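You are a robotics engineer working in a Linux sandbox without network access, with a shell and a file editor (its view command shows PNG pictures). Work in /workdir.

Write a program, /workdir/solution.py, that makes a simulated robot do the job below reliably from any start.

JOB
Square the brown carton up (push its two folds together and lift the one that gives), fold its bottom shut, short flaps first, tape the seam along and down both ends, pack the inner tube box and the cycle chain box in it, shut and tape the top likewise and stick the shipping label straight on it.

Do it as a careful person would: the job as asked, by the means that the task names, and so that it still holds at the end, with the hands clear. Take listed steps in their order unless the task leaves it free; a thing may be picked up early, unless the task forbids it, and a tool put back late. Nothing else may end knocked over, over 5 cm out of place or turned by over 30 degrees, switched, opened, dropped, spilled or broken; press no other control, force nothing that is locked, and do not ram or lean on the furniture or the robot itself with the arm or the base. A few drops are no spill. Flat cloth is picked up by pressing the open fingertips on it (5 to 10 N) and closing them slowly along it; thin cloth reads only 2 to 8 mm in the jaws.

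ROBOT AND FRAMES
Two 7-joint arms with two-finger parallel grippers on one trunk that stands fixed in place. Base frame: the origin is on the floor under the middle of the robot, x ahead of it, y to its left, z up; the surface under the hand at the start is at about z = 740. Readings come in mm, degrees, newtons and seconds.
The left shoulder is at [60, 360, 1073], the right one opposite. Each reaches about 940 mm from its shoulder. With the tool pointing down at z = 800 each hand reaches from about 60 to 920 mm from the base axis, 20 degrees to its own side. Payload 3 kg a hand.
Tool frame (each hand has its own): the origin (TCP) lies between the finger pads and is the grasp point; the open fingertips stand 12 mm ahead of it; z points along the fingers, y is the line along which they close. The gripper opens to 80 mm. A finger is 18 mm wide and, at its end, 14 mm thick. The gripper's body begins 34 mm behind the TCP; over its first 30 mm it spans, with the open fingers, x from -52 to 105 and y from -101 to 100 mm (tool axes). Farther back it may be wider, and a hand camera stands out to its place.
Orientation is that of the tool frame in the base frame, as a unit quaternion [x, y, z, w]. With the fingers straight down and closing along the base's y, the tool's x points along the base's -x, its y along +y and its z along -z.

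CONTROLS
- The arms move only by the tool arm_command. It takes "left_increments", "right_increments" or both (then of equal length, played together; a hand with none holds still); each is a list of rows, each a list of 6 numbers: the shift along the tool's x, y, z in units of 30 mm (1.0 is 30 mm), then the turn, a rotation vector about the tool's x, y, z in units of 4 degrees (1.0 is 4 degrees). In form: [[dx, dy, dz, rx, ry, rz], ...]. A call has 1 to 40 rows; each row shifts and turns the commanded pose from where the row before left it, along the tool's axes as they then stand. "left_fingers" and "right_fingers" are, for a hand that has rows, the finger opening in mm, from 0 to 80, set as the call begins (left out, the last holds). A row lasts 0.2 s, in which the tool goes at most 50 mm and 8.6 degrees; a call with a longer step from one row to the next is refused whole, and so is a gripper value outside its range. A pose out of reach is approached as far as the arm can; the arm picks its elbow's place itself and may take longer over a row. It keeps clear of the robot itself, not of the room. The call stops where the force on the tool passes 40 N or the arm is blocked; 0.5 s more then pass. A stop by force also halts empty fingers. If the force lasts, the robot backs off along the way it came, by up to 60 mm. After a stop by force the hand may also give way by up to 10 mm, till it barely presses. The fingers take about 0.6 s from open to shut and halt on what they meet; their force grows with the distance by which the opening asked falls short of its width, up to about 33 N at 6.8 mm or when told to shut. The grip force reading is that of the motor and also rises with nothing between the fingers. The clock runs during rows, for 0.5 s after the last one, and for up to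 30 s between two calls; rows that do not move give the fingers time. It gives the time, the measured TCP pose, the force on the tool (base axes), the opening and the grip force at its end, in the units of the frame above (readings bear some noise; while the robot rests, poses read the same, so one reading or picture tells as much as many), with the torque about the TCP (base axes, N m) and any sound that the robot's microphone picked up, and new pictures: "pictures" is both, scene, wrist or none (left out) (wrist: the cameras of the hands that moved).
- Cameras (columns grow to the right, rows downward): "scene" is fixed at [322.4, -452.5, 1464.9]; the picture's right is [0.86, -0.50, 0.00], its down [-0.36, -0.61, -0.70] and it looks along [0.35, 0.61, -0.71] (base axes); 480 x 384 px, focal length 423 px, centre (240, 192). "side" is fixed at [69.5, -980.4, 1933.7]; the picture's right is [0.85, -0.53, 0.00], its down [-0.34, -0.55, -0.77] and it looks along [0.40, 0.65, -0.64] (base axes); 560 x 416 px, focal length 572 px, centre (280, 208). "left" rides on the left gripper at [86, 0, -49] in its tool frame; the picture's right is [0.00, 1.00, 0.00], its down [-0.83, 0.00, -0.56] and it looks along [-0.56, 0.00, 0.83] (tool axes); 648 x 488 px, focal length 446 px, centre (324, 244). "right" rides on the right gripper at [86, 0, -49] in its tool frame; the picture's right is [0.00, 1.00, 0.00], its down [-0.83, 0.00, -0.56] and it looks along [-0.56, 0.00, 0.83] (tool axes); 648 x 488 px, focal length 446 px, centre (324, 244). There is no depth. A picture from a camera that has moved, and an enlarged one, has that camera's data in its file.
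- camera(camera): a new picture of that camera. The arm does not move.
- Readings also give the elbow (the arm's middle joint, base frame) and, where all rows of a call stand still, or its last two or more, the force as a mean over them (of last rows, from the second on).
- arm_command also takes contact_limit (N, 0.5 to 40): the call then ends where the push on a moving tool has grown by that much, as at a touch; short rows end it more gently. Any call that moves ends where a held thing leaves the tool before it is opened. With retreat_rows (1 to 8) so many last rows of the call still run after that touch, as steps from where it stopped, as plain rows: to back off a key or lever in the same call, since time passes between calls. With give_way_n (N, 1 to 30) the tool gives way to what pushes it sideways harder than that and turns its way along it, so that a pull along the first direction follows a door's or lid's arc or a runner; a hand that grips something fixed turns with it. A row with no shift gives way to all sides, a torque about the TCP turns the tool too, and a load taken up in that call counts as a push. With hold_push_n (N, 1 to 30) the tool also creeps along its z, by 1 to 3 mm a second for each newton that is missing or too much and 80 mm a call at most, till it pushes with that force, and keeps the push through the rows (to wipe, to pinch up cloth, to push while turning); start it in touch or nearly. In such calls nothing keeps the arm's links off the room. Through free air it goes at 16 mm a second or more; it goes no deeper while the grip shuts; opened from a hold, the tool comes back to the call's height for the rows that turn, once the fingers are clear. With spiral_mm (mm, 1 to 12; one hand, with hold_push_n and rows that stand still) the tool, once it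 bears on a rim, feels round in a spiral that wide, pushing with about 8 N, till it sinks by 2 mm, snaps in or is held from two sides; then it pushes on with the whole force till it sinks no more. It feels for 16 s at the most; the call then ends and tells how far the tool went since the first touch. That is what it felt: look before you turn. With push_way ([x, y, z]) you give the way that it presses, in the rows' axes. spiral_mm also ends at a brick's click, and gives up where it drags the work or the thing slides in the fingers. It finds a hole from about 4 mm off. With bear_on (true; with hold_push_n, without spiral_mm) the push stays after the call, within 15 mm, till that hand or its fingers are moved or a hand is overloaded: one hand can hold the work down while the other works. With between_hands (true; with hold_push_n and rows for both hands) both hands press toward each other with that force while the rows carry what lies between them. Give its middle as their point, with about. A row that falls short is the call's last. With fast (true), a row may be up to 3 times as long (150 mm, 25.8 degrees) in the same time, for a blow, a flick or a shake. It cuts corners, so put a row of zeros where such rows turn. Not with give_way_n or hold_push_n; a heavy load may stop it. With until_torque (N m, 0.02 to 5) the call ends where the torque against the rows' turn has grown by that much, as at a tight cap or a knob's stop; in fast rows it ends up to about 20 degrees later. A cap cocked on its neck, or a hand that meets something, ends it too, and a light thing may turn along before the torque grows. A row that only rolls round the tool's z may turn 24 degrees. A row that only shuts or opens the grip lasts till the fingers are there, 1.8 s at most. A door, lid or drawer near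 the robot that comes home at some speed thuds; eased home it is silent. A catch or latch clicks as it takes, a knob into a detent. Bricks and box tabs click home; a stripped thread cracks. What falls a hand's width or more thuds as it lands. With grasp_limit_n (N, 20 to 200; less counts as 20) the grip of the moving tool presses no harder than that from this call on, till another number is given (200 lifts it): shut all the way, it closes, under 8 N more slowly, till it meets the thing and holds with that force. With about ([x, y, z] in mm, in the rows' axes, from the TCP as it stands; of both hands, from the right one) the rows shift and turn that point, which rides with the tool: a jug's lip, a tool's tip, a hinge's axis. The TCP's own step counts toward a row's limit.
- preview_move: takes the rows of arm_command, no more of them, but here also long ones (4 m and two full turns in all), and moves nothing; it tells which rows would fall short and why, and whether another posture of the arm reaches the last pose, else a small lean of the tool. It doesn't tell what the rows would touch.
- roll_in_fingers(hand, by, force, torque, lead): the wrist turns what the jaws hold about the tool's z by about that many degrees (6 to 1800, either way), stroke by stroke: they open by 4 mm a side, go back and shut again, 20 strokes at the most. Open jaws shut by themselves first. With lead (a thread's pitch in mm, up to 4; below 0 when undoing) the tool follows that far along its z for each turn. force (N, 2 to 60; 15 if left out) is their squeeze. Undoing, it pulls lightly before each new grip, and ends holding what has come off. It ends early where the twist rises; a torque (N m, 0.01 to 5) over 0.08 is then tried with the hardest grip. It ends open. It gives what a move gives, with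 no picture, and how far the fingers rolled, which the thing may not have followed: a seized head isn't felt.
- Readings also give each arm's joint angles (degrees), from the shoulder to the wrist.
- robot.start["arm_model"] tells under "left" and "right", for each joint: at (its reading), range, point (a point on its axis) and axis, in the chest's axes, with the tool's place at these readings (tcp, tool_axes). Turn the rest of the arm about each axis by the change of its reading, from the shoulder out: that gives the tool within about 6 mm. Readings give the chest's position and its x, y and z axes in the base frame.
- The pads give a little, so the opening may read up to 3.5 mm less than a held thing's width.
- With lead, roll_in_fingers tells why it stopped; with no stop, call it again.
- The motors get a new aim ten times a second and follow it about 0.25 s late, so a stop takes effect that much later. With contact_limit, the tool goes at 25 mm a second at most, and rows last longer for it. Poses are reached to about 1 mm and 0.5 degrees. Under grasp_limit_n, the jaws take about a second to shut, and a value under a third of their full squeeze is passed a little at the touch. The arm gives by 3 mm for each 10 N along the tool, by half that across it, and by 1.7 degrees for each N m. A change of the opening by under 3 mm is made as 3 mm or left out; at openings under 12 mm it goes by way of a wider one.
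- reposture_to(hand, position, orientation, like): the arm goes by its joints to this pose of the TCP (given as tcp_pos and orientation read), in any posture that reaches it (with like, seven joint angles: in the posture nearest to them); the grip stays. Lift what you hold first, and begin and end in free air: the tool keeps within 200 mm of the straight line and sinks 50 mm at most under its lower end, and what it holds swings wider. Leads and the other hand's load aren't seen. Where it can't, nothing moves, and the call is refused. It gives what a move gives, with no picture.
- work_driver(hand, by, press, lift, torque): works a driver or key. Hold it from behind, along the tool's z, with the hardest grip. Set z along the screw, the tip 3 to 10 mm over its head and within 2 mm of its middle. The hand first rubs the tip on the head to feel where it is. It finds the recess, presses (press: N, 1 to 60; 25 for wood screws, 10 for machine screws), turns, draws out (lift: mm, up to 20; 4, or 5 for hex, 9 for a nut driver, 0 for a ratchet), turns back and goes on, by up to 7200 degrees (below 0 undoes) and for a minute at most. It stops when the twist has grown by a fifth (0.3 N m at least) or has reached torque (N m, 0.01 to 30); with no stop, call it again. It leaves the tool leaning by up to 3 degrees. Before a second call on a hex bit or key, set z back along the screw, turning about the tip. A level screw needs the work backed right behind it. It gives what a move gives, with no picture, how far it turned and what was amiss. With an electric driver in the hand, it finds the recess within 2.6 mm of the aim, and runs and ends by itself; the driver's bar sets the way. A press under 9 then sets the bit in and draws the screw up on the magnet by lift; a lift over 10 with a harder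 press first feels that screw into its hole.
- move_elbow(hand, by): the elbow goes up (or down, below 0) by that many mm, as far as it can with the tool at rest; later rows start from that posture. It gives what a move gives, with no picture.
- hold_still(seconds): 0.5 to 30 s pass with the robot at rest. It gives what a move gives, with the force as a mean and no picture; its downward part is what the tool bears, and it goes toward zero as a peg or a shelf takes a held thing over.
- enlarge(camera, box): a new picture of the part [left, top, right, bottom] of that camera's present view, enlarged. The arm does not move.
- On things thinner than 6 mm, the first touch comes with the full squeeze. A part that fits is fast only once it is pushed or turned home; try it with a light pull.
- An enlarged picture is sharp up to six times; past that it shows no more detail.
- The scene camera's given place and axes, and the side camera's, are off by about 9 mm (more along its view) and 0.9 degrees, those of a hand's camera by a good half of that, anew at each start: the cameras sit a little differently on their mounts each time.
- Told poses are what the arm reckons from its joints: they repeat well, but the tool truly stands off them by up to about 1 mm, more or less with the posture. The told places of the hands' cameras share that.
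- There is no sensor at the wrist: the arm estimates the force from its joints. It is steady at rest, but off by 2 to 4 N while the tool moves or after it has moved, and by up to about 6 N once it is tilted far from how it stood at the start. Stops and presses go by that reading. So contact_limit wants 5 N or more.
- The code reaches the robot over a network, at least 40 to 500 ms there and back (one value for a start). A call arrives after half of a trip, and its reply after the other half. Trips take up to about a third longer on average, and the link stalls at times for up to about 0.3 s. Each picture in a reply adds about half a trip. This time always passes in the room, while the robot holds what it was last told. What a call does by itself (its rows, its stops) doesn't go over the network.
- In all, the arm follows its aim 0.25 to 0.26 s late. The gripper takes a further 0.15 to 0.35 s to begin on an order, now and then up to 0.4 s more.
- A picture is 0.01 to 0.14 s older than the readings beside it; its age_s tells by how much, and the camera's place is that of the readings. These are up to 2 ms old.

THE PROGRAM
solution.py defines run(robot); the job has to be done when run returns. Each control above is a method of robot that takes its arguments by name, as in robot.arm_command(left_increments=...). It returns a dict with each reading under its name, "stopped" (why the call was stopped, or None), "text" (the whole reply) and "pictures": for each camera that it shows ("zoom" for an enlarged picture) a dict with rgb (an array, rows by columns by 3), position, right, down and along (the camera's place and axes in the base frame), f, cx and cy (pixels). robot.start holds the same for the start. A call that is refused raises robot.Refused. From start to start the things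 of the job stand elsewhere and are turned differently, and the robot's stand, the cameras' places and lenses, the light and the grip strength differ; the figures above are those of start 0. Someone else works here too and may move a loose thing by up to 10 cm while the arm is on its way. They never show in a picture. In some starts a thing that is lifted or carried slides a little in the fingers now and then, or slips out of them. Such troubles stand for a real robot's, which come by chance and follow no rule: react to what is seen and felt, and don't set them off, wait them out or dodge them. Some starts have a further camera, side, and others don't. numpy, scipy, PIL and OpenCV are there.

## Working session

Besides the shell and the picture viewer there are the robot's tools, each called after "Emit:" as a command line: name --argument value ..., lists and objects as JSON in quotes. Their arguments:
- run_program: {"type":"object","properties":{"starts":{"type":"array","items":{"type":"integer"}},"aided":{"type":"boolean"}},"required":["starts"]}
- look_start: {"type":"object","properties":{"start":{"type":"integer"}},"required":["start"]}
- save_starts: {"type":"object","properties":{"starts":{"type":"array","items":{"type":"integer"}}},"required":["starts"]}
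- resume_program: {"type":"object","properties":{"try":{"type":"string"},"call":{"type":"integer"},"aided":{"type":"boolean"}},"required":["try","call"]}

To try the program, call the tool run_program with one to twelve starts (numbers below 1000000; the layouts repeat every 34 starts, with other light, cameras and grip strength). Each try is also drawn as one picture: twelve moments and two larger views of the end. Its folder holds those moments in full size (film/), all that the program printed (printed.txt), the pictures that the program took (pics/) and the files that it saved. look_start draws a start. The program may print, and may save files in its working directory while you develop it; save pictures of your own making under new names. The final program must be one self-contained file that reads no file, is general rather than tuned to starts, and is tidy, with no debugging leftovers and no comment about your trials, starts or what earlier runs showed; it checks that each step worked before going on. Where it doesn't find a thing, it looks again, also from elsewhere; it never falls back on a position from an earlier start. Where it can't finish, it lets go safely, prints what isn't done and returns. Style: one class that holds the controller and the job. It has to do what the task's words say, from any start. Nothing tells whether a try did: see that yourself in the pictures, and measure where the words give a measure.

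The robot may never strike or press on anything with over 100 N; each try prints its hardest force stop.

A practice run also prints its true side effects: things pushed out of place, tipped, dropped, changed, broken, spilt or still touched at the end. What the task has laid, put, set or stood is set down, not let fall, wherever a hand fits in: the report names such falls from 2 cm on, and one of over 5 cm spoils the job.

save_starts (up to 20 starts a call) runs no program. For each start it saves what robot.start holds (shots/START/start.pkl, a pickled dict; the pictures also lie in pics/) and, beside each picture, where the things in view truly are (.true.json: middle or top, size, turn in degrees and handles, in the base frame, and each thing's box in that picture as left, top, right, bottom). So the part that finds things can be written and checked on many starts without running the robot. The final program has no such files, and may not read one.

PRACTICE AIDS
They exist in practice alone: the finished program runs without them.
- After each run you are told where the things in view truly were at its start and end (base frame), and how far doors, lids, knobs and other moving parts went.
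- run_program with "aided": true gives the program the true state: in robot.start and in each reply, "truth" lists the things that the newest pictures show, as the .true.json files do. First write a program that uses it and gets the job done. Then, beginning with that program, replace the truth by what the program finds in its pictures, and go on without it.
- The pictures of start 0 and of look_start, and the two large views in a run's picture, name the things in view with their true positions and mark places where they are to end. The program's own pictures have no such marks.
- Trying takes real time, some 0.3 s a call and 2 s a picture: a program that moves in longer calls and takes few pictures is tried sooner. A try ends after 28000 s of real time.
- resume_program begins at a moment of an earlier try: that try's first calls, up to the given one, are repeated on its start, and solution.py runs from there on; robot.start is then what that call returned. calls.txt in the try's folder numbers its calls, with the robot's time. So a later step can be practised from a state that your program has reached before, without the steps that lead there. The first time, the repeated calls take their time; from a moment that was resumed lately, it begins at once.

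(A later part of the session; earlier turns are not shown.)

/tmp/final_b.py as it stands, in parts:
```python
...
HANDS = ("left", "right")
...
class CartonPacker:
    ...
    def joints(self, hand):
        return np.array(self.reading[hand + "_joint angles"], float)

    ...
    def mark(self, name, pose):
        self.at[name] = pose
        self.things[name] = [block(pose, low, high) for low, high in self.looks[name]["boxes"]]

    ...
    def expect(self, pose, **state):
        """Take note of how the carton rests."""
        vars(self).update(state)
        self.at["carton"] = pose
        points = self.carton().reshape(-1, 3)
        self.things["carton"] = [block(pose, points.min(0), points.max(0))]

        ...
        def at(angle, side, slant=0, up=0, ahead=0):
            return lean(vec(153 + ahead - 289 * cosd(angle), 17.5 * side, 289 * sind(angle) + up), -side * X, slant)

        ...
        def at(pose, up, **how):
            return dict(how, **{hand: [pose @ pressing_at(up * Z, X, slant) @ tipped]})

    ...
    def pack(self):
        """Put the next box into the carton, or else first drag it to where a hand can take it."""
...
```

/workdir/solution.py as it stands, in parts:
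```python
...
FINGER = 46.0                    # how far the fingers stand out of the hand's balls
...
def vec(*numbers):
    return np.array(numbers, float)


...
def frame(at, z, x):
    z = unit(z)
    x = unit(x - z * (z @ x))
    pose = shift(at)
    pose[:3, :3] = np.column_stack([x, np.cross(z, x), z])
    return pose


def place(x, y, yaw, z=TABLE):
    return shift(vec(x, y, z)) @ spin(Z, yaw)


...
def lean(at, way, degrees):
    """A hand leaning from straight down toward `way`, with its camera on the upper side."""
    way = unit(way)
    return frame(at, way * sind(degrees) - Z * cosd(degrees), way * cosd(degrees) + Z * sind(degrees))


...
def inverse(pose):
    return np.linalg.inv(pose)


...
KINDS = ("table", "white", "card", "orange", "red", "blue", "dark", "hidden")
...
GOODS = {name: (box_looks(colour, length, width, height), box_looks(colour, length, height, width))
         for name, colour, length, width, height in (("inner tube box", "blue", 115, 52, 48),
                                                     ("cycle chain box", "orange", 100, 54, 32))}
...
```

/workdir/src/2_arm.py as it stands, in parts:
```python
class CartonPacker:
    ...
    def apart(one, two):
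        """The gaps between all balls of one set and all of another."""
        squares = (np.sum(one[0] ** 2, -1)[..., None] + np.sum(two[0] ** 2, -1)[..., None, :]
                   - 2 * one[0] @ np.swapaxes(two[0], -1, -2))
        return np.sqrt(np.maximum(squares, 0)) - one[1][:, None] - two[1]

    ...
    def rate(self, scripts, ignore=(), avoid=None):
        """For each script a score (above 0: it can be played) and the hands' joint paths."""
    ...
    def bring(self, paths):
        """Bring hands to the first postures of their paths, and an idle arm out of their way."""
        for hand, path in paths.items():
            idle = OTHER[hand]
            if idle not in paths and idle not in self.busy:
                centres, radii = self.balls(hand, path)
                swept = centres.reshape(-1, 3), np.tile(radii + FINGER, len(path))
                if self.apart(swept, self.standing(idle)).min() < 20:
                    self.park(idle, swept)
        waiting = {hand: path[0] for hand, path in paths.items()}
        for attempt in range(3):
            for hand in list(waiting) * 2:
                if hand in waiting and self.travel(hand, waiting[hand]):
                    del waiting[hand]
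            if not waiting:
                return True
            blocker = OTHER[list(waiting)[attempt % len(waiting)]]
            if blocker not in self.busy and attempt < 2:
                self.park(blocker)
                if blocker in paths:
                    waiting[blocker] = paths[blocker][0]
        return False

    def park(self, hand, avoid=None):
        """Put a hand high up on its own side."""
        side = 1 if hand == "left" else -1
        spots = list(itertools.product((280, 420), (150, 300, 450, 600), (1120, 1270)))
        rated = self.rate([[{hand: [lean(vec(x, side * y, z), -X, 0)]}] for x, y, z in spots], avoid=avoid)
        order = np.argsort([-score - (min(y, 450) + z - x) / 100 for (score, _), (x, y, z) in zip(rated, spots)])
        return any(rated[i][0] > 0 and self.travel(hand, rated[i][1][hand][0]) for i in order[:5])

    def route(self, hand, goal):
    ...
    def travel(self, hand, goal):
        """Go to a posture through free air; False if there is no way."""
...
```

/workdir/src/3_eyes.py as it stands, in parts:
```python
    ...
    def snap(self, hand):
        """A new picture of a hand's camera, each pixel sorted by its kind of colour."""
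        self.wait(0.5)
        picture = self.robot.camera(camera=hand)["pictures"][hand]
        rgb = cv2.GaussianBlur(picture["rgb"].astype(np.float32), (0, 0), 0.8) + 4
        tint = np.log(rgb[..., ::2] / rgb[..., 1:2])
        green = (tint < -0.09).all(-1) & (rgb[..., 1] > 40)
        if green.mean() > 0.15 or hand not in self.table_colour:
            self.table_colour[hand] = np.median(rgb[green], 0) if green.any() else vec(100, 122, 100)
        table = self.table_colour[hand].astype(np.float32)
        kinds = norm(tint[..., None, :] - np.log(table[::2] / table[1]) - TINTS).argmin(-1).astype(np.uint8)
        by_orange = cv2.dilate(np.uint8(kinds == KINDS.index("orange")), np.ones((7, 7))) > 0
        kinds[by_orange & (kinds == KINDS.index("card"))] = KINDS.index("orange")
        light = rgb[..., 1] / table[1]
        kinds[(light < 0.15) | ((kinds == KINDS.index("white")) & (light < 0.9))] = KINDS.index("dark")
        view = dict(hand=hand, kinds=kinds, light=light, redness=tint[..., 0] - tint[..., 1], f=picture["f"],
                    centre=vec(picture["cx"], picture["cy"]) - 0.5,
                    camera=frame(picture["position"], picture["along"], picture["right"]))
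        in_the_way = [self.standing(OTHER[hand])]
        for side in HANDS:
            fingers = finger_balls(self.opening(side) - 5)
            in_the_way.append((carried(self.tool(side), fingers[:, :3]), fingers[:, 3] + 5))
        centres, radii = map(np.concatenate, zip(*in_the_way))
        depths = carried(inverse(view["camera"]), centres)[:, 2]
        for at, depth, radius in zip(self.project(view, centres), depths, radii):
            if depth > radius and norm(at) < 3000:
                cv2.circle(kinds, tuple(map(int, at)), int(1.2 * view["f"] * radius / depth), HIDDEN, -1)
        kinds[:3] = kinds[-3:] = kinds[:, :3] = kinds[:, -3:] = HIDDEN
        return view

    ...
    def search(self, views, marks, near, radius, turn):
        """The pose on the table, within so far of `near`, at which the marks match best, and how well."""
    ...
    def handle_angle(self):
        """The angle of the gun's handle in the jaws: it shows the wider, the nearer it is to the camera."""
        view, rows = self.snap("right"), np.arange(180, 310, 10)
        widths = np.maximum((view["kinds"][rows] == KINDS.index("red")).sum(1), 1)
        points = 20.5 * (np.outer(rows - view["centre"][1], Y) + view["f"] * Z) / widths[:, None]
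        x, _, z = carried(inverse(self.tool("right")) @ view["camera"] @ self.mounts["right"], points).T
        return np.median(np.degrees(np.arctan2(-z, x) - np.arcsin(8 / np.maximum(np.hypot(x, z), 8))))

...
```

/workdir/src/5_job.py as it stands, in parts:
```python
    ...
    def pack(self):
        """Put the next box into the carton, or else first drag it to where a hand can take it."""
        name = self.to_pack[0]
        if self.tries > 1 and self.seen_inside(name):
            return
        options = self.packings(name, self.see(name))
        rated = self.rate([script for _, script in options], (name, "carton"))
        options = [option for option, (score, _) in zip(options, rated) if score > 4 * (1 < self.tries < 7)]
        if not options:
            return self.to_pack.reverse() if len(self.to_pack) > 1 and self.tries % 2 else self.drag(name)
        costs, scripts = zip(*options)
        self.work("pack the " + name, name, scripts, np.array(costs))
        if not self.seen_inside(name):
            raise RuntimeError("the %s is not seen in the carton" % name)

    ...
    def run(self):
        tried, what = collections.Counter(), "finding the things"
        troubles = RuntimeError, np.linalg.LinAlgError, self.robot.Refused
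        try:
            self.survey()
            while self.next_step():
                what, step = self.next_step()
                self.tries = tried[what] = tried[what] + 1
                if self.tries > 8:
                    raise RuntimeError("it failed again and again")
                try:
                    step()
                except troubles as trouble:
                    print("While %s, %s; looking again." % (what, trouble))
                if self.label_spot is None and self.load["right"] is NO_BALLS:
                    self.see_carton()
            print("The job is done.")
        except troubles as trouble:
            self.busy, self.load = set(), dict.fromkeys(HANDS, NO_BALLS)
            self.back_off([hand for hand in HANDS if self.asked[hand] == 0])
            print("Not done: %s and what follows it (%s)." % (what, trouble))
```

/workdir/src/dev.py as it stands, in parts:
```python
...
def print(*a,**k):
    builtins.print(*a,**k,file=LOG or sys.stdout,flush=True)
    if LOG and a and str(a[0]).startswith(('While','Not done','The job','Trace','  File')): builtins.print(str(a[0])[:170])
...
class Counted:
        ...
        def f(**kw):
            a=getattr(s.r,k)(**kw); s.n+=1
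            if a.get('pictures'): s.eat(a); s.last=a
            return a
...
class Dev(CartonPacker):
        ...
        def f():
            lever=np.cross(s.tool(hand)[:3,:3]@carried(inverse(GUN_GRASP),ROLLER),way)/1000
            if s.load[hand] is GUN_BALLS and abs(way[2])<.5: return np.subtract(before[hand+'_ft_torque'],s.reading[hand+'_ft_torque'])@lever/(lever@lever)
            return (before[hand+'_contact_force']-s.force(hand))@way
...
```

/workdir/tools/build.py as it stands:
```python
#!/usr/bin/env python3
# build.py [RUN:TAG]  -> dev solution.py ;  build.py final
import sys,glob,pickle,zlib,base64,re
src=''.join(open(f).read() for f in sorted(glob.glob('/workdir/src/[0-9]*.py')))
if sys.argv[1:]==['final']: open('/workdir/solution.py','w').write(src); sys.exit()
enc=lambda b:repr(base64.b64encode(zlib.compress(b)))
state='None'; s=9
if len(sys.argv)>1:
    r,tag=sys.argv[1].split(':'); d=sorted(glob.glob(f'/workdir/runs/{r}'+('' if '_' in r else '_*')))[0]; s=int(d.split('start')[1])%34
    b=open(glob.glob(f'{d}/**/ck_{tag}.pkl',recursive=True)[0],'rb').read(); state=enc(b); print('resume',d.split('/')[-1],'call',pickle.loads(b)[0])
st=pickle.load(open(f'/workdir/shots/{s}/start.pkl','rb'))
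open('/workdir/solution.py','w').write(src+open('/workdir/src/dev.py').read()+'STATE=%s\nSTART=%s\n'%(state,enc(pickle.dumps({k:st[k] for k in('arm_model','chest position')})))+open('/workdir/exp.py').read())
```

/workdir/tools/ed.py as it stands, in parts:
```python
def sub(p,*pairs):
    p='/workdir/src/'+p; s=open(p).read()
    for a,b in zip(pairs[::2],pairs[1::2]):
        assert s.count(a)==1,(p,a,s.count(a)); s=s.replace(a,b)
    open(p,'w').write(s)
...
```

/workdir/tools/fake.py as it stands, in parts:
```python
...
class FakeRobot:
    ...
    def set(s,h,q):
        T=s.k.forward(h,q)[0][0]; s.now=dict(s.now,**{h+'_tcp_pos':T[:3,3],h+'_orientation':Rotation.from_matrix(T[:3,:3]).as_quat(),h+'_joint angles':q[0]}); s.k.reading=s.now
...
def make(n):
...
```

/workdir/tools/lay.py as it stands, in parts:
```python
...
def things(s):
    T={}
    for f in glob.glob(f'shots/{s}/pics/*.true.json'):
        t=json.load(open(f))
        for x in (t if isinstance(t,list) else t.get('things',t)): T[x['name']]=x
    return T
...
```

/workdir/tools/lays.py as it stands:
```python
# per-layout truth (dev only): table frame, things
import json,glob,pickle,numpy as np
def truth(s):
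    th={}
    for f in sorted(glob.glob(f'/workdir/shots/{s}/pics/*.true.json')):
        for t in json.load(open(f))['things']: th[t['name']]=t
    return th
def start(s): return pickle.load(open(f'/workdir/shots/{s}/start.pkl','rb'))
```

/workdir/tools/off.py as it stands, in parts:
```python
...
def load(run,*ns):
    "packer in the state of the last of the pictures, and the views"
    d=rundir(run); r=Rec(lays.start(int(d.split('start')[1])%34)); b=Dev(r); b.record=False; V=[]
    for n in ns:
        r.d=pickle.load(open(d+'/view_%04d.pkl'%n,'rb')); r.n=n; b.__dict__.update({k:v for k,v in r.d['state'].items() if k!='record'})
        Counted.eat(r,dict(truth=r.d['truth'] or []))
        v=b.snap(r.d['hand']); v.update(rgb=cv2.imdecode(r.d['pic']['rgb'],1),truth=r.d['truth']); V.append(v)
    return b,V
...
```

```bash
cd /workdir && python3 - <<'E'
import sys; sys.path.insert(0,'tools')
from ed import sub
sub('3_eyes.py',
"green = (tint < -0.09).all(-1) & (rgb[..., 1] > 40)",
"redness = tint[..., 0] - tint[..., 1]\n        green = (tint.sum(-1) < -0.22) & (np.abs(redness) < 0.6) & (rgb[..., 1] > 40)",
"""        kinds[(light < 0.15) | ((kinds == KINDS.index("white")) & (light < 0.9))] = KINDS.index("dark")
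""","""        unlit = (light < 0.15) & (tint[..., 0] < 1.2)    # deep red stays red, however dim
        kinds[unlit | ((kinds == KINDS.index("white")) & (light < 0.9))] = KINDS.index("dark")
""",
"redness=tint[..., 0] - tint[..., 1], f=","redness=redness, f=")
sub('2_arm.py',
"""                if self.apart(swept, self.standing(idle)).min() < 20:
                    self.park(idle, swept)
""","""                if self.apart(swept, self.standing(idle)).min() < 20:
                    self.park(idle, swept)
                if self.apart(swept, self.standing(idle)).min() < -FINGER:
                    return False
""",
"""        \"\"\"Put a hand high up on its own side.\"\"\"
        side = 1 if hand == "left" else -1
        spots = list(itertools.product((280, 420), (150, 300, 450, 600), (1120, 1270)))
        rated = self.rate([[{hand: [lean(vec(x, side * y, z), -X, 0)]}] for x, y, z in spots], avoid=avoid)
        order = np.argsort([-score - (min(y, 450) + z - x) / 100 for (score, _), (x, y, z) in zip(rated, spots)])
        return any(rated[i][0] > 0 and self.travel(hand, rated[i][1][hand][0]) for i in order[:5])
""","""        \"\"\"Put a hand high up on its own side: near the shoulder, or else farther out and higher.\"\"\"
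        side = 1 if hand == "left" else -1
        for ahead, heights, slant in (((280, 420), (1120, 1270), 0), ((420, 560, 700), (1300, 1450, 1600), 70)):
            spots = list(itertools.product(ahead, (150, 300, 450, 600), heights))
            rated = self.rate([[{hand: [lean(vec(x, side * y, z), -X, -slant)]}] for x, y, z in spots], avoid=avoid)
            order = np.argsort([-score - (min(y, 450) + z - x) / 100 for (score, _), (x, y, z) in zip(rated, spots)])
            if any(rated[i][0] > 0 and self.travel(hand, rated[i][1][hand][0]) for i in order[:5]):
                return
""")
sub('5_job.py',"if self.tries > 8:","if self.tries > 12:",
"""        if not options:
            return self.to_pack.reverse()""","""        if not options or self.tries % 5 == 0:
            return self.to_pack.reverse()""")
E
grep -n "park(" src/*.py; sed -n 70,110p tools/fake.py; python3 tools/build.py final && cp solution.py /tmp/final_c.py
cat > /tmp/t1.py <<'E'
import sys,glob,json,os,numpy as np
from PIL import Image
import importlib.util
for fn in ('b','c'):
    sp=importlib.util.spec_from_file_location('f',f'/tmp/final_{fn}.py'); f=importlib.util.module_from_spec(sp); sp.loader.exec_module(f)
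    class K(f.CartonPacker):
        def __init__(s): s.table_colour={}; s.mounts=dict.fromkeys(f.HANDS,np.eye(4)); s.robot=s; s.things={}; s.at={}; s.looks=dict(f.LOOKS); s.edge=np.r_[1,0,0,0]; s.room=dict(left=np.array([[0,-1,0,-900.]]),back=np.array([[-1,0,0,-1500.]]))
        def wait(s,t): pass
        def camera(s,camera):
            j=json.load(open(s.fn[:-4]+'.json')); s.j=j
            return dict(pictures={camera:dict(rgb=np.array(Image.open(s.fn).convert('RGB')),f=j['f'],cx=j['cx'],cy=j['cy'],position=np.array(j['position']),along=np.array(j['along']),right=np.array(j['right']))})
        def standing(s,h): return np.array([[0,0,-9000.]]),np.array([1.])
        def opening(s,h): return 60
        def tool(s,h):
            C=f.frame(np.array(s.j['position']),np.array(s.j['along']),np.array(s.j['right']))
            return C@f.inverse(f.frame(f.CAMERA,np.array([-.56,0,.83]),f.Y))
    k=K()
    for n in ('388','417','530','555','639'):
        k.fn=f'/workdir/runs/115_start2064/pics/{n}_right.png'; print(fn,n,round(k.handle_angle(),1))
    k=K()
    for n in ('414','467','502','529'):
        k.fn=f'/workdir/runs/115_start2055/pics/{n}_left.png'; v=k.snap('left')
        r=[k.search([v],l['marks'],f.place(681,367,0),220,180) for l in f.GOODS['inner tube box']]
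        print(fn,n,k.table_colour['left'],[(p[:2,3].round().tolist(),round(float(s),2)) for p,s in r])
E
python3 /tmp/t1.py
```

```text
src/2_arm.py:352:                self.park(hand)
src/2_arm.py:362:                    self.park(idle, swept)
src/2_arm.py:374:                self.park(blocker)
src/2_arm.py:379:    def park(self, hand, avoid=None):
            if what[:5] in('hold ','carry'): s.log+=' no-'+what[:5]; raise
            s.log+=f.getvalue().strip(); raise KeyboardInterrupt
        sc=float(f.getvalue().split('score')[-1].split()[0])
        if sc<LOW: s.log+=' %s:%.0f'%(what[:4].strip(),sc)
        return i
DROOP=float(os.environ.get("DROOP",0))
LOW=int(os.environ.get('LOW',99))
BASE={1:(-425,-525),3:(-425,-575),6:(-425,-525),8:(-375,-525),18:(-425,-525),23:(-425,-525),32:(-475,-525)}
def make(n):
    T=lays.truth(n); b=Fake(FakeRobot(n)); b.log=''
    if 'red tape gun' in T: g=T['red tape gun']; F=place(*g['centre'][:2],g['yaw']-5)@shift(vec(-227,758,0))
    else: F=place(*-vec(*BASE[n]),0)
    b.table=F; big=lambda lo,hi:block(F,lo,hi)
    b.room['left']=big((-3e3,8,0),(3e3,99,3e3))[[4]]; b.room['back']=big((708,0,0),(999,1,1))[[3]]; b.edge=-big((13,0,0),(99,1,1))[3]
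    L=F@shift(vec(457,-440,0))@spin(Z,-2)
    b.room['leaflet']=np.vstack([block(L@spin(Y,35),(-3,-280,0),(300,280,325))[[1,3,4]],[[0,0,1,1010]]])
    for k in ('inner tube box','cycle chain box','label','tape gun'):
        t=T.get(TRUE.get(k,k)) or dict(centre=carried(F,vec(227,-758,29)),yaw=heading(F)+5); b.mark(k,place(*t['centre'][:2],t['yaw']))
    c=T['brown carton inside']; b.expect(place(*c['top'][:2],c['yaw'])@shift(vec(75,40,0))); b.bench=b.at['carton'][:3,3]
    return b
def one(n):
    SEED=int(os.environ.get("SEED",0))
    b=make(n); b.strength=float(os.environ.get("STR",20)); b.random=np.random.RandomState(SEED); t=time.process_time(); f=io.StringIO()
    try:
        with contextlib.redirect_stdout(f): b.run()
    except KeyboardInterrupt: pass
    except Exception as e: b.log+=' !! '+''.join(traceback.format_exc().splitlines(True)[-5:])
    return '%d #%d %.0fs%s %s'%(n,b.robot.n,time.process_time()-t,b.log,f.getvalue().strip().replace('The job is done.','OK'))
if __name__=='__main__':
    from multiprocessing import Pool
    for r in Pool(2).imap(one,[int(a) for a in sys.argv[1:]] or range(34)): builtins.print(r,flush=True)
b 388 3.1
b 417 -120.7
b 530 2.7
b 555 -112.8
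b 639 -116.8
b 414 [100. 122. 100.] [([654.0, 502.0], 0.27), ([642.0, 498.0], 0.27)]
b 467 [100. 122. 100.] [([575.0, 441.0], 0.27), ([568.0, 441.0], 0.27)]
b 502 [100. 122. 100.] [([613.0, 494.0], 0.27), ([589.0, 445.0], 0.28)]
b 529 [100. 122. 100.] [([674.0, 374.0], 0.34), ([660.0, 370.0], 0.33)]
c 388 3.1
c 417 19.3
c 530 2.7
c 555 19.5
c 639 19.5
c 414 [104.09872 101.8111   71.16208] [([579.0, 435.0], 0.9), ([568.0, 431.0], 0.77)]
c 467 [93.180214 90.79082  63.209736] [([575.0, 431.0], 0.87), ([567.0, 431.0], 0.84)]
c 502 [103.04993   99.73162   69.641556] [([571.0, 441.0], 0.87), ([567.0, 431.0], 0.78)]
c 529 [98.14503 95.70565 66.637  ] [([692.0, 368.0], 0.81), ([678.0, 364.0], 0.72)]
```

```bash
cd /workdir && cat > /tmp/t2.py <<'E'
import sys,time
sys.argv=['x']
src=open('/workdir/tools/fake.py').read().split("if __name__")[0]
exec(src)
b=make(30); b.random=np.random.RandomState(0); b.tries=2
r=b.robot
r.set('left',np.array([[-4.5,-13.2,2.4,143.7,8.5,63.1,-157.0]])); r.set('right',np.array([[29.8,13.4,5.2,105.4,-1.4,61.3,35.6]])); b.reading=r.now; b.aim={h:b.tool(h) for h in HANDS}
print(b.tool('left')[:3,3], b.room['left'], b.room['back'])
b.expect(place(490,56,-105+90+0),attitude='standing',under=90,shear=90,flaps=np.zeros(4))
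b.mark('cycle chain box',place(325,281,30)); b.at['inner tube box']=place(479,25,164); del b.things['inner tube box']; b.to_pack=['cycle chain box']
park=b.park
def p2(h,avoid=None):
    t=time.time(); park(h,avoid); builtins.print('park',h,b.tool(h)[:3,3].round(),b.tool(h)[:3,2].round(2),b.joints(h).round(), None if avoid is None else b.apart(avoid,b.standing(h)).min(), round(time.time()-t,1))
b.park=p2
t=time.time()
try: b.pack()
except BaseException as e: builtins.print('EXC',repr(e))
builtins.print(b.log,b.to_pack,time.time()-t)
E
timeout 100 python3 /tmp/t2.py 2>&1 | tail -20
```

```text
[452.  354.2 992. ] [[  -0.   -1.   -0. -533.]] [[  -1.   -0.   -0. -933.]]
park right [ 280. -600. 1270.] [ 0. -0. -1.] [-54. -40.   4. 126.   3.  94. -51.] 321.0793497076556 0.2
 pack:19 [] 2.7362618446350098
```

```bash
cd /workdir && sed -i 's/^t=time.time()$/pk=b.packings; b.packings=lambda *a:[o for o in pk(*a) if "right" in o[1][0]]; b.room["left"][0,3]=-float(os.environ["W"]); t=time.time()/' /tmp/t2.py && for w in 533 470; do W=$w timeout 100 python3 /tmp/t2.py 2>&1 | tail -12; done
```

```text
[452.  354.2 992. ] [[  -0.   -1.   -0. -533.]] [[  -1.   -0.   -0. -933.]]
park right [ 280. -600. 1270.] [ 0. -0. -1.] [-54. -40.   4. 126.   3.  94. -51.] 324.04216553869287 0.1
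 pack:19 [] 1.9548616409301758
[452.  354.2 992. ] [[  -0.   -1.   -0. -533.]] [[  -1.   -0.   -0. -933.]]
park right [ 280. -600. 1270.] [ 0. -0. -1.] [-54. -40.   4. 126.   3.  94. -51.] 322.6552008876875 0.2
 pack:19 [] 2.4496753215789795
```

```bash
cd /workdir && tail -5 /tmp/t2.py; python3 - <<'E'
s=open('/tmp/t2.py').read()
s=s.replace('\nt=time.time()\n','\npk=b.packings; b.packings=lambda *a:[o for o in pk(*a) if "right" in o[1][0]]; b.room["left"][0,3]=-float(os.environ["W"]); t=time.time()\n')
s=s.replace("place(490,56,-105+90+0)","place(490,56,-15)")
open('/tmp/t2.py','w').write(s)
E
grep -n "pk=" /tmp/t2.py | cut -c1-80;  for w in 533 470; do W=$w timeout 100 python3 /tmp/t2.py 2>&1 | tail -12; done
```

```text
b.park=p2
pk=b.packings; b.packings=lambda *a:[o for o in pk(*a) if "right" in o[1][0]]; b.room["left"][0,3]=-float(os.environ["W"]); t=time.time()
try: b.pack()
except BaseException as e: builtins.print('EXC',repr(e))
builtins.print(b.log,b.to_pack,time.time()-t)
15:pk=b.packings; b.packings=lambda *a:[o for o in pk(*a) if "right" in o[1][0]]
[452.  354.2 992. ] [[  -0.   -1.   -0. -533.]] [[  -1.   -0.   -0. -933.]]
park right [ 280. -600. 1270.] [ 0. -0. -1.] [-54. -40.   4. 126.   3.  94. -51.] 324.04216553869287 0.2
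 pack:19 [] 1.6774868965148926
[452.  354.2 992. ] [[  -0.   -1.   -0. -533.]] [[  -1.   -0.   -0. -933.]]
park right [ 280. -600. 1270.] [ 0. -0. -1.] [-54. -40.   4. 126.   3.  94. -51.] 322.6552008876875 0.1
 pack:19 [] 2.58626651763916
```

```bash
cd /workdir && sed -i 's/^pk=b.packings;/b.see=lambda n:b.at[n]; b.seen_inside=lambda n:b.packed==n; pk=b.packings;/' /tmp/t2.py && echo 'builtins.print(b.tool("left")[:3,3].round(),b.tool("right")[:3,3].round())' >> /tmp/t2.py; for w in 533 470 420; do W=$w timeout 100 python3 /tmp/t2.py 2>&1 | tail -12; done
```

```text
[452.  354.2 992. ] [[  -0.   -1.   -0. -533.]] [[  -1.   -0.   -0. -933.]]
 pack:20 ['cycle chain box'] 1.2665698528289795
[ 420.  150. 1600.] [478.  97. 979.]
[452.  354.2 992. ] [[  -0.   -1.   -0. -533.]] [[  -1.   -0.   -0. -933.]]
 pack:20 ['cycle chain box'] 1.7236073017120361
[ 700.  150. 1600.] [478.  97. 979.]
[452.  354.2 992. ] [[  -0.   -1.   -0. -533.]] [[  -1.   -0.   -0. -933.]]
 pack:16 ['cycle chain box'] 1.648064374923706
[ 420.  150. 1600.] [500.  92. 979.]
```

```bash
cd /workdir && sed -i 's/((420, 560, 700), (1300, 1450, 1600), 70)/((420, 560, 700), (1300, 1500), 70)/' src/2_arm.py && for w in 533 470 420; do W=$w timeout 100 python3 /tmp/t2.py 2>&1 | tail -2; done; python3 tools/build.py final && cp solution.py /tmp/final_c.py && diff /tmp/final_b.py solution.py; python3 -m py_compile solution.py
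```

```text
 pack:20 ['cycle chain box'] 1.7066655158996582
[ 560.  300. 1500.] [478.  97. 979.]
 pack:20 ['cycle chain box'] 1.766617774963379
[ 420.  300. 1500.] [478.  97. 979.]
 pack:16 ['cycle chain box'] 1.5511298179626465
[ 420.  300. 1500.] [500.  92. 979.]
672a673,674
>                 if self.apart(swept, self.standing(idle)).min() < -FINGER:
>                     return False
688c690
<         """Put a hand high up on its own side."""
---
>         """Put a hand high up on its own side: near the shoulder, or else farther out and higher."""
690,693c692,697
<         spots = list(itertools.product((280, 420), (150, 300, 450, 600), (1120, 1270)))
<         rated = self.rate([[{hand: [lean(vec(x, side * y, z), -X, 0)]}] for x, y, z in spots], avoid=avoid)
<         order = np.argsort([-score - (min(y, 450) + z - x) / 100 for (score, _), (x, y, z) in zip(rated, spots)])
<         return any(rated[i][0] > 0 and self.travel(hand, rated[i][1][hand][0]) for i in order[:5])
---
>         for ahead, heights, slant in (((280, 420), (1120, 1270), 0), ((420, 560, 700), (1300, 1500), 70)):
>             spots = list(itertools.product(ahead, (150, 300, 450, 600), heights))
>             rated = self.rate([[{hand: [lean(vec(x, side * y, z), -X, -slant)]}] for x, y, z in spots], avoid=avoid)
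>             order = np.argsort([-score - (min(y, 450) + z - x) / 100 for (score, _), (x, y, z) in zip(rated, spots)])
>             if any(rated[i][0] > 0 and self.travel(hand, rated[i][1][hand][0]) for i in order[:5]):
>                 return
781c785,786
<         green = (tint < -0.09).all(-1) & (rgb[..., 1] > 40)
---
>         redness = tint[..., 0] - tint[..., 1]
>         green = (tint.sum(-1) < -0.22) & (np.abs(redness) < 0.6) & (rgb[..., 1] > 40)
789,790c794,796
<         kinds[(light < 0.15) | ((kinds == KINDS.index("white")) & (light < 0.9))] = KINDS.index("dark")
<         view = dict(hand=hand, kinds=kinds, light=light, redness=tint[..., 0] - tint[..., 1], f=picture["f"],
---
>         unlit = (light < 0.15) & (tint[..., 0] < 1.2)    # deep red stays red, however dim
>         kinds[unlit | ((kinds == KINDS.index("white")) & (light < 0.9))] = KINDS.index("dark")
>         view = dict(hand=hand, kinds=kinds, light=light, redness=redness, f=picture["f"],
1761c1767
<         if not options:
---
>         if not options or self.tries % 5 == 0:
1940c1946
<                 if self.tries > 8:
---
>                 if self.tries > 12:
```

Emit:
run_program --starts '[2064,2070,3062,3063,3065,3068,3073,3076,3078,3082,3088,3092]'

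```text
start 2064: the program ran to its end; ended at 1840 s after 835 calls; force stops 1, the hardest at 40 N; side effects: none; picture: runs/117_start2064/film.png
truly, at the start (base frame, mm): brown carton middle [588.0, -319.0, 742.0], turned -58.0 degrees; inner tube box middle [739.0, -170.0, 764.0], turned -140.0 degrees; brown carton inside top [554.0, -340.0, 818.0], turned -58.0 degrees; cycle chain box middle [738.0, -43.0, 756.0], turned 21.0 degrees; shipping label middle [821.0, -228.0, 815.0], turned -141.0 degrees; brown carton back bottom flap middle [596.0, -490.0, 751.0], turned to 0.0 degrees (shut 90.0, open 0.0); brown carton front bottom flap middle [516.0, -363.0, 742.0], turned to 0.0 degrees (shut 90.0, open 0.0); brown carton left bottom flap middle [501.0, -331.0, 748.0], turned to 0.0 degrees (shut 90.0, open 0.0); red tape gun middle [367.0, -625.0, 769.0], turned -40.0 degrees; brown carton back wall middle [667.0, -446.0, 751.0], turned to 178.0 degrees (shut 90.0, open 0.0); brown carton left wall middle [569.0, -289.0, 748.0], turned to 2.0 degrees (shut 90.0, open 0.0); brown carton left top flap middle [637.0, -247.0, 748.0], turned to 0.0 degrees (shut 90.0, open 0.0); brown carton back top flap middle [738.0, -402.0, 751.0], turned to 0.0 degrees (shut 90.0, open 0.0); brown carton front top flap middle [659.0, -275.0, 742.0], turned to 0.0 degrees (shut 90.0, open 0.0)
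truly, at the end (base frame, mm): brown carton middle [553.0, -276.0, 787.0], turned -12.0 degrees; inner tube box middle [514.0, -345.0, 770.0], turned -104.0 degrees; brown carton inside top [538.0, -352.0, 748.0], turned -12.0 degrees; cycle chain box middle [572.0, -360.0, 763.0], turned -102.0 degrees; shipping label middle [530.0, -316.0, 835.0], turned -101.0 degrees; brown carton back top flap middle [536.0, -391.0, 833.0], turned to 90.2 degrees (shut 90.0, open 0.0); brown carton left top flap middle [469.0, -336.0, 829.0], turned to 90.0 degrees (shut 90.0, open 0.0); brown carton front top flap middle [545.0, -314.0, 833.0], turned to 90.3 degrees (shut 90.0, open 0.0); brown carton right top flap middle [612.0, -368.0, 829.0], turned to 90.0 degrees (shut 90.0, open 0.0); brown carton back wall middle [528.0, -428.0, 787.0], turned to 92.3 degrees (shut 90.0, open 0.0); brown carton left wall middle [431.0, -330.0, 787.0], turned to 87.7 degrees (shut 90.0, open 0.0); brown carton right wall middle [650.0, -375.0, 787.0], turned to 87.7 degrees (shut 90.0, open 0.0); brown carton left bottom flap middle [469.0, -336.0, 745.0], turned to 89.7 degrees (shut 90.0, open 0.0); brown carton back bottom flap middle [536.0, -391.0, 742.0], turned to 90.0 degrees (shut 90.0, open 0.0); brown carton front bottom flap middle [545.0, -314.0, 742.0], turned to 90.0 degrees (shut 90.0, open 0.0); red tape gun middle [373.0, -629.0, 769.0], turned -40.0 degrees
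truly, parts that move: brown carton back bottom flap turns from 90 (shut) to 0 (open) degrees: 0 at the start, -1.9 to 90.3 on the way, 90 at the end; brown carton front bottom flap turns from 90 (shut) to 0 (open) degrees: 0 at the start, -0.5 to 90.3 on the way, 90 at the end; brown carton left bottom flap turns from 90 (shut) to 0 (open) degrees: 0 at the start, 0 to 115.1 on the way, 89.7 at the end; brown carton back wall turns from 90 (shut) to 0 (open) degrees: 178 at the start, 45 to 178 on the way, 92.3 at the end; brown carton left wall turns from 90 (shut) to 0 (open) degrees: 2 at the start, 2 to 135 on the way, 87.7 at the end; brown carton left top flap turns from 90 (shut) to 0 (open) degrees: 0 at the start, 0 to 114.7 on the way, 90 at the end; brown carton back top flap turns from 90 (shut) to 0 (open) degrees: 0 at the start, -0.3 to 90.3 on the way, 90.2 at the end; brown carton front top flap turns from 90 (shut) to 0 (open) degrees: 0 at the start, -1.8 to 90.3 on the way, 90.3 at the end
While squaring the carton, a move fell short: stopped in row 6 (left hand): the force on the tool passed its limit at 40 N (the readings are from after the stop); the commanded pose is now the measured one; looking again.
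The job is done.

start 2070: the program ran to its end; ended at 1720 s after 723 calls; force stops 0; side effects: none; picture: runs/117_start2070/film.png
truly, at the start (base frame, mm): inner tube box middle [439.0, 306.0, 764.0], turned -70.0 degrees; brown carton inside top [374.0, 70.0, 818.0], turned -17.0 degrees; cycle chain box middle [299.0, 311.0, 756.0], turned 38.0 degrees; shipping label middle [539.0, 393.0, 815.0], turned -92.0 degrees; brown carton back wall middle [529.0, 64.0, 751.0], turned to 178.0 degrees (shut 90.0, open 0.0); brown carton back bottom flap middle [504.0, -17.0, 751.0], turned to 0.0 degrees (shut 90.0, open 0.0); brown carton right bottom flap middle [539.0, -23.0, 744.0], turned to -0.0 degrees (shut 90.0, open 0.0); brown carton back top flap middle [553.0, 144.0, 751.0], turned to 0.0 degrees (shut 90.0, open 0.0); brown carton front bottom flap middle [361.0, 27.0, 742.0], turned to 0.0 degrees (shut 90.0, open 0.0); brown carton left wall middle [352.0, 118.0, 748.0], turned to 2.0 degrees (shut 90.0, open 0.0); brown carton left bottom flap middle [328.0, 41.0, 748.0], turned to 0.0 degrees (shut 90.0, open 0.0); brown carton front top flap middle [410.0, 188.0, 742.0], turned to 0.0 degrees (shut 90.0, open 0.0); brown carton left top flap middle [375.0, 194.0, 748.0], turned to 0.0 degrees (shut 90.0, open 0.0); label feeder middle [565.0, 392.0, 777.0], turned -92.0 degrees; carton leaflet middle [783.0, 69.0, 873.0], turned -93.0 degrees; red tape gun middle [452.0, -233.0, 769.0], turned 5.0 degrees
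truly, at the end (base frame, mm): brown carton middle [462.0, -86.0, 787.0], turned -176.0 degrees; inner tube box middle [432.0, -9.0, 770.0], turned 93.0 degrees; brown carton inside top [457.0, -9.0, 748.0], turned -176.0 degrees; cycle chain box middle [487.0, -4.0, 762.0], turned 93.0 degrees; shipping label middle [433.0, 22.0, 835.0], turned -87.0 degrees; brown carton front top flap middle [459.0, -48.0, 833.0], turned to 90.3 degrees (shut 90.0, open 0.0); brown carton right top flap middle [386.0, -15.0, 829.0], turned to 90.0 degrees (shut 90.0, open 0.0); brown carton left top flap middle [533.0, -3.0, 829.0], turned to 90.0 degrees (shut 90.0, open 0.0); brown carton back top flap middle [460.0, 30.0, 833.0], turned to 90.2 degrees (shut 90.0, open 0.0); red tape gun middle [456.0, -228.0, 769.0], turned 4.0 degrees; brown carton right wall middle [348.0, -16.0, 787.0], turned to 92.0 degrees (shut 90.0, open 0.0); brown carton front bottom flap middle [459.0, -48.0, 742.0], turned to 90.0 degrees (shut 90.0, open 0.0); brown carton left wall middle [571.0, -2.0, 787.0], turned to 92.0 degrees (shut 90.0, open 0.0); brown carton back wall middle [458.0, 68.0, 787.0], turned to 88.0 degrees (shut 90.0, open 0.0); brown carton right bottom flap middle [386.0, -15.0, 745.0], turned to 89.7 degrees (shut 90.0, open 0.0); brown carton left bottom flap middle [533.0, -3.0, 745.0], turned to 89.7 degrees (shut 90.0, open 0.0)
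truly, parts that move: brown carton back wall turns from 90 (shut) to 0 (open) degrees: 178 at the start, 45 to 178 on the way, 88 at the end; brown carton back bottom flap turns from 90 (shut) to 0 (open) degrees: 0 at the start, -1.9 to 90.3 on the way, 90 at the end; brown carton right bottom flap turns from 90 (shut) to 0 (open) degrees: -0 at the start, -0 to 115.7 on the way, 89.7 at the end; brown carton back top flap turns from 90 (shut) to 0 (open) degrees: 0 at the start, -0.1 to 90.3 on the way, 90.2 at the end; brown carton front bottom flap turns from 90 (shut) to 0 (open) degrees: 0 at the start, -0.4 to 90.3 on the way, 90 at the end; brown carton left wall turns from 90 (shut) to 0 (open) degrees: 2 at the start, 2 to 135 on the way, 92 at the end; brown carton left bottom flap turns from 90 (shut) to 0 (open) degrees: 0 at the start, 0 to 115.7 on the way, 89.7 at the end; brown carton front top flap turns from 90 (shut) to 0 (open) degrees: 0 at the start, -1.8 to 90.3 on the way, 90.3 at the end
While taking the label, a move fell short: stopped in row 9 (left hand): the held thing left the tool; the commanded pose is now the measured one; looking again.
The job is done.

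start 3062: the program ran to its end; ended at 1434 s after 645 calls; force stops 0; side effects: none; picture: runs/117_start3062/film.png
truly, at the start (base frame, mm): brown carton middle [596.0, 152.0, 742.0], turned -10.0 degrees; inner tube box middle [665.0, 445.0, 764.0], turned -110.0 degrees; brown carton inside top [590.0, 113.0, 818.0], turned -10.0 degrees; cycle chain box middle [616.0, 331.0, 756.0], turned 170.0 degrees; shipping label middle [792.0, 434.0, 815.0], turned -102.0 degrees; brown carton left bottom flap middle [548.0, 79.0, 748.0], turned to 0.0 degrees (shut 90.0, open 0.0); brown carton front bottom flap middle [582.0, 69.0, 742.0], turned to 0.0 degrees (shut 90.0, open 0.0); brown carton left wall middle [562.0, 158.0, 748.0], turned to 2.0 degrees (shut 90.0, open 0.0); brown carton left top flap middle [575.0, 237.0, 748.0], turned to 0.0 degrees (shut 90.0, open 0.0); brown carton back bottom flap middle [730.0, 44.0, 751.0], turned to 0.0 degrees (shut 90.0, open 0.0); brown carton front top flap middle [611.0, 234.0, 742.0], turned to 0.0 degrees (shut 90.0, open 0.0); red tape gun middle [652.0, -183.0, 769.0], turned 5.0 degrees; brown carton back wall middle [744.0, 126.0, 751.0], turned to 178.0 degrees (shut 90.0, open 0.0); brown carton right bottom flap middle [765.0, 42.0, 744.0], turned to -0.0 degrees (shut 90.0, open 0.0); brown carton back top flap middle [758.0, 209.0, 751.0], turned to 0.0 degrees (shut 90.0, open 0.0)
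truly, at the end (base frame, mm): brown carton middle [575.0, 96.0, 787.0], turned -10.0 degrees; inner tube box middle [534.0, 23.0, 771.0], turned 81.0 degrees; brown carton inside top [562.0, 20.0, 748.0], turned -10.0 degrees; cycle chain box middle [593.0, 15.0, 762.0], turned 82.0 degrees; shipping label middle [539.0, -9.0, 835.0], turned -100.0 degrees; brown carton left top flap middle [493.0, 33.0, 829.0], turned to 89.9 degrees (shut 90.0, open 0.0); brown carton left wall middle [455.0, 38.0, 787.0], turned to 87.4 degrees (shut 90.0, open 0.0); brown carton back top flap middle [562.0, -19.0, 833.0], turned to 90.2 degrees (shut 90.0, open 0.0); brown carton front top flap middle [568.0, 58.0, 833.0], turned to 90.2 degrees (shut 90.0, open 0.0); brown carton back wall middle [556.0, -57.0, 787.0], turned to 92.6 degrees (shut 90.0, open 0.0); brown carton right top flap middle [638.0, 6.0, 829.0], turned to 89.9 degrees (shut 90.0, open 0.0); brown carton left bottom flap middle [493.0, 33.0, 745.0], turned to 89.7 degrees (shut 90.0, open 0.0); brown carton front bottom flap middle [568.0, 58.0, 742.0], turned to 90.0 degrees (shut 90.0, open 0.0); brown carton back bottom flap middle [562.0, -19.0, 742.0], turned to 90.0 degrees (shut 90.0, open 0.0); brown carton right wall middle [675.0, 1.0, 787.0], turned to 87.4 degrees (shut 90.0, open 0.0); red tape gun middle [653.0, -185.0, 769.0], turned 3.0 degrees
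truly, parts that move: brown carton left bottom flap turns from 90 (shut) to 0 (open) degrees: 0 at the start, 0 to 115.8 on the way, 89.7 at the end; brown carton front bottom flap turns from 90 (shut) to 0 (open) degrees: 0 at the start, 0 to 90.3 on the way, 90 at the end; brown carton left wall turns from 90 (shut) to 0 (open) degrees: 2 at the start, 2 to 135 on the way, 87.4 at the end; brown carton left top flap turns from 90 (shut) to 0 (open) degrees: 0 at the start, 0 to 114.6 on the way, 89.9 at the end; brown carton back bottom flap turns from 90 (shut) to 0 (open) degrees: 0 at the start, -1.9 to 90.3 on the way, 90 at the end; brown carton front top flap turns from 90 (shut) to 0 (open) degrees: 0 at the start, -2 to 90.3 on the way, 90.2 at the end; brown carton back wall turns from 90 (shut) to 0 (open) degrees: 178 at the start, 45 to 178 on the way, 92.6 at the end; brown carton right bottom flap turns from 90 (shut) to 0 (open) degrees: -0 at the start, -0 to 115.6 on the way, 89.7 at the end
While taping the bottom, a move fell short: stopped in row 5 (right hand): the held thing left the tool; the commanded pose is now the measured one; looking again.
The job is done.

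start 3063: the program ran to its end; ended at 1424 s after 595 calls; force stops 0; side effects: none; picture: runs/117_start3063/film.png
truly, at the start (base frame, mm): brown carton middle [518.0, 164.0, 742.0], turned -66.0 degrees; inner tube box middle [551.0, 414.0, 764.0], turned 27.0 degrees; brown carton inside top [482.0, 148.0, 818.0], turned -66.0 degrees; cycle chain box middle [738.0, 280.0, 756.0], turned -41.0 degrees; shipping label middle [730.0, 457.0, 815.0], turned -110.0 degrees; brown carton back wall middle [578.0, 26.0, 751.0], turned to 178.0 degrees (shut 90.0, open 0.0); brown carton back bottom flap middle [501.0, -7.0, 751.0], turned to 0.0 degrees (shut 90.0, open 0.0); brown carton right bottom flap middle [519.0, -38.0, 744.0], turned to -0.0 degrees (shut 90.0, open 0.0); red tape gun middle [602.0, -183.0, 769.0], turned 5.0 degrees; brown carton back top flap middle [655.0, 60.0, 751.0], turned to 0.0 degrees (shut 90.0, open 0.0); brown carton front bottom flap middle [441.0, 130.0, 742.0], turned to 0.0 degrees (shut 90.0, open 0.0); brown carton left wall middle [504.0, 196.0, 748.0], turned to 2.0 degrees (shut 90.0, open 0.0); brown carton left bottom flap middle [430.0, 164.0, 748.0], turned to 0.0 degrees (shut 90.0, open 0.0); brown carton front top flap middle [595.0, 197.0, 742.0], turned to 0.0 degrees (shut 90.0, open 0.0); brown carton left top flap middle [577.0, 228.0, 748.0], turned to 0.0 degrees (shut 90.0, open 0.0); hub cone middle [588.0, -365.0, 747.0], turned -90.0 degrees
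truly, at the end (base frame, mm): brown carton middle [574.0, 175.0, 787.0], turned -1.0 degrees; inner tube box middle [538.0, 98.0, 771.0], turned 90.0 degrees; brown carton inside top [572.0, 98.0, 748.0], turned -1.0 degrees; cycle chain box middle [599.0, 98.0, 762.0], turned 89.0 degrees; shipping label middle [550.0, 66.0, 835.0], turned -91.0 degrees; brown carton back top flap middle [565.0, 59.0, 833.0], turned to 90.2 degrees (shut 90.0, open 0.0); brown carton left top flap middle [495.0, 98.0, 829.0], turned to 89.9 degrees (shut 90.0, open 0.0); brown carton right top flap middle [643.0, 98.0, 829.0], turned to 89.9 degrees (shut 90.0, open 0.0); red tape gun middle [604.0, -177.0, 769.0], turned 5.0 degrees; brown carton back wall middle [565.0, 21.0, 787.0], turned to 87.6 degrees (shut 90.0, open 0.0); brown carton front top flap middle [573.0, 136.0, 833.0], turned to 90.2 degrees (shut 90.0, open 0.0); brown carton left wall middle [457.0, 100.0, 787.0], turned to 92.4 degrees (shut 90.0, open 0.0); brown carton right wall middle [681.0, 96.0, 787.0], turned to 92.4 degrees (shut 90.0, open 0.0); brown carton back bottom flap middle [565.0, 59.0, 742.0], turned to 90.0 degrees (shut 90.0, open 0.0); brown carton right bottom flap middle [643.0, 98.0, 745.0], turned to 89.7 degrees (shut 90.0, open 0.0); brown carton left bottom flap middle [495.0, 98.0, 745.0], turned to 89.7 degrees (shut 90.0, open 0.0)
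truly, parts that move: brown carton back wall turns from 90 (shut) to 0 (open) degrees: 178 at the start, 45 to 178 on the way, 87.6 at the end; brown carton back bottom flap turns from 90 (shut) to 0 (open) degrees: 0 at the start, -1.8 to 90.3 on the way, 90 at the end; brown carton right bottom flap turns from 90 (shut) to 0 (open) degrees: -0 at the start, -0 to 115.9 on the way, 89.7 at the end; brown carton back top flap turns from 90 (shut) to 0 (open) degrees: 0 at the start, -7.4 to 90.3 on the way, 90.2 at the end; brown carton front bottom flap turns from 90 (shut) to 0 (open) degrees: 0 at the start, -0.3 to 90.3 on the way, 90 at the end; brown carton left wall turns from 90 (shut) to 0 (open) degrees: 2 at the start, 2 to 135 on the way, 92.4 at the end; brown carton left bottom flap turns from 90 (shut) to 0 (open) degrees: 0 at the start, 0 to 116 on the way, 89.7 at the end; brown carton front top flap turns from 90 (shut) to 0 (open) degrees: 0 at the start, 0 to 90.3 on the way, 90.2 at the end
The job is done.

start 3065: the program ran to its end; ended at 1641 s after 676 calls; force stops 0; side effects: none; picture: runs/117_start3065/film.png
truly, at the start (base frame, mm): brown carton middle [590.0, 165.0, 742.0], turned -83.0 degrees; inner tube box middle [473.0, 398.0, 764.0], turned -158.0 degrees; brown carton inside top [550.0, 160.0, 818.0], turned -83.0 degrees; cycle chain box middle [445.0, 517.0, 756.0], turned -148.0 degrees; shipping label middle [708.0, 399.0, 815.0], turned -94.0 degrees; brown carton back wall middle [608.0, 16.0, 751.0], turned to 178.0 degrees (shut 90.0, open 0.0); brown carton right wall middle [612.0, -19.0, 744.0], turned to 2.0 degrees (shut 90.0, open 0.0); brown carton back top flap middle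 [691.0, 27.0, 751.0], turned to 0.0 degrees (shut 90.0, open 0.0); brown carton back bottom flap middle [525.0, 6.0, 751.0], turned to 0.0 degrees (shut 90.0, open 0.0); brown carton right top flap middle [692.0, -9.0, 744.0], turned to -0.0 degrees (shut 90.0, open 0.0); brown carton right bottom flap middle [533.0, -28.0, 744.0], turned to -0.0 degrees (shut 90.0, open 0.0); red tape gun middle [602.0, -183.0, 769.0], turned 5.0 degrees; brown carton front top flap middle [673.0, 175.0, 742.0], turned to 0.0 degrees (shut 90.0, open 0.0); brown carton left wall middle [585.0, 200.0, 748.0], turned to 2.0 degrees (shut 90.0, open 0.0); brown carton front bottom flap middle [506.0, 155.0, 742.0], turned to 0.0 degrees (shut 90.0, open 0.0); brown carton left top flap middle [665.0, 210.0, 748.0], turned to 0.0 degrees (shut 90.0, open 0.0)
truly, at the end (base frame, mm): brown carton middle [565.0, 22.0, 787.0], turned 179.0 degrees; inner tube box middle [599.0, 97.0, 770.0], turned -92.0 degrees; brown carton inside top [566.0, 99.0, 748.0], turned 179.0 degrees; cycle chain box middle [544.0, 97.0, 762.0], turned -92.0 degrees; shipping label middle [548.0, 65.0, 835.0], turned -91.0 degrees; brown carton right top flap middle [495.0, 99.0, 829.0], turned to 89.9 degrees (shut 90.0, open 0.0); brown carton front top flap middle [565.0, 61.0, 833.0], turned to 90.2 degrees (shut 90.0, open 0.0); brown carton back top flap middle [573.0, 138.0, 833.0], turned to 90.2 degrees (shut 90.0, open 0.0); brown carton right wall middle [457.0, 101.0, 787.0], turned to 92.4 degrees (shut 90.0, open 0.0); brown carton left top flap middle [643.0, 100.0, 829.0], turned to 89.9 degrees (shut 90.0, open 0.0); red tape gun middle [605.0, -185.0, 769.0], turned 4.0 degrees; brown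 carton back wall middle [574.0, 176.0, 787.0], turned to 87.6 degrees (shut 90.0, open 0.0); brown carton right bottom flap middle [495.0, 99.0, 745.0], turned to 89.7 degrees (shut 90.0, open 0.0); brown carton front bottom flap middle [565.0, 61.0, 742.0], turned to 90.0 degrees (shut 90.0, open 0.0); brown carton back bottom flap middle [573.0, 138.0, 742.0], turned to 90.0 degrees (shut 90.0, open 0.0); brown carton left wall middle [681.0, 97.0, 787.0], turned to 92.4 degrees (shut 90.0, open 0.0)
truly, parts that move: brown carton back wall turns from 90 (shut) to 0 (open) degrees: 178 at the start, 45 to 178 on the way, 87.6 at the end; brown carton right wall turns from 90 (shut) to 0 (open) degrees: 2 at the start, 2 to 135 on the way, 92.4 at the end; brown carton back top flap turns from 90 (shut) to 0 (open) degrees: 0 at the start, -0.5 to 90.3 on the way, 90.2 at the end; brown carton back bottom flap turns from 90 (shut) to 0 (open) degrees: 0 at the start, -2.1 to 90.3 on the way, 90 at the end; brown carton right top flap turns from 90 (shut) to 0 (open) degrees: -0 at the start, -0 to 115.9 on the way, 89.9 at the end; brown carton right bottom flap turns from 90 (shut) to 0 (open) degrees: -0 at the start, -0 to 115.5 on the way, 89.7 at the end; brown carton front top flap turns from 90 (shut) to 0 (open) degrees: 0 at the start, -7.8 to 90.3 on the way, 90.2 at the end; brown carton left wall turns from 90 (shut) to 0 (open) degrees: 2 at the start, 2 to 135 on the way, 92.4 at the end
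While taping the top, a move through the air was stopped: stopped (right hand): the held thing left the tool; the commanded pose is now the measured one; looking again.
The job is done.

start 3068: the program ran to its end; ended at 1524 s after 642 calls; force stops 0; side effects: none; picture: runs/117_start3068/film.png
truly, at the start (base frame, mm): brown carton middle [505.0, 162.0, 742.0], turned -56.0 degrees; inner tube box middle [554.0, 388.0, 764.0], turned -139.0 degrees; brown carton inside top [473.0, 140.0, 818.0], turned -56.0 degrees; cycle chain box middle [394.0, 427.0, 756.0], turned 60.0 degrees; shipping label middle [690.0, 383.0, 815.0], turned -112.0 degrees; brown carton left bottom flap middle [420.0, 147.0, 748.0], turned to 0.0 degrees (shut 90.0, open 0.0); brown carton front bottom flap middle [436.0, 115.0, 742.0], turned to 0.0 degrees (shut 90.0, open 0.0); brown carton back bottom flap middle [520.0, -9.0, 751.0], turned to 0.0 degrees (shut 90.0, open 0.0); brown carton left wall middle [486.0, 192.0, 748.0], turned to 2.0 degrees (shut 90.0, open 0.0); brown carton right bottom flap middle [543.0, -36.0, 744.0], turned to -0.0 degrees (shut 90.0, open 0.0); brown carton back wall middle [590.0, 38.0, 751.0], turned to 178.0 degrees (shut 90.0, open 0.0); brown carton right wall middle [609.0, 9.0, 744.0], turned to 2.0 degrees (shut 90.0, open 0.0); brown carton left top flap middle [552.0, 236.0, 748.0], turned to 0.0 degrees (shut 90.0, open 0.0); brown carton front top flap middle [575.0, 210.0, 742.0], turned to 0.0 degrees (shut 90.0, open 0.0); brown carton back top flap middle [659.0, 85.0, 751.0], turned to 0.0 degrees (shut 90.0, open 0.0); brown carton right top flap middle [675.0, 54.0, 744.0], turned to -0.0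 degrees (shut 90.0, open 0.0)
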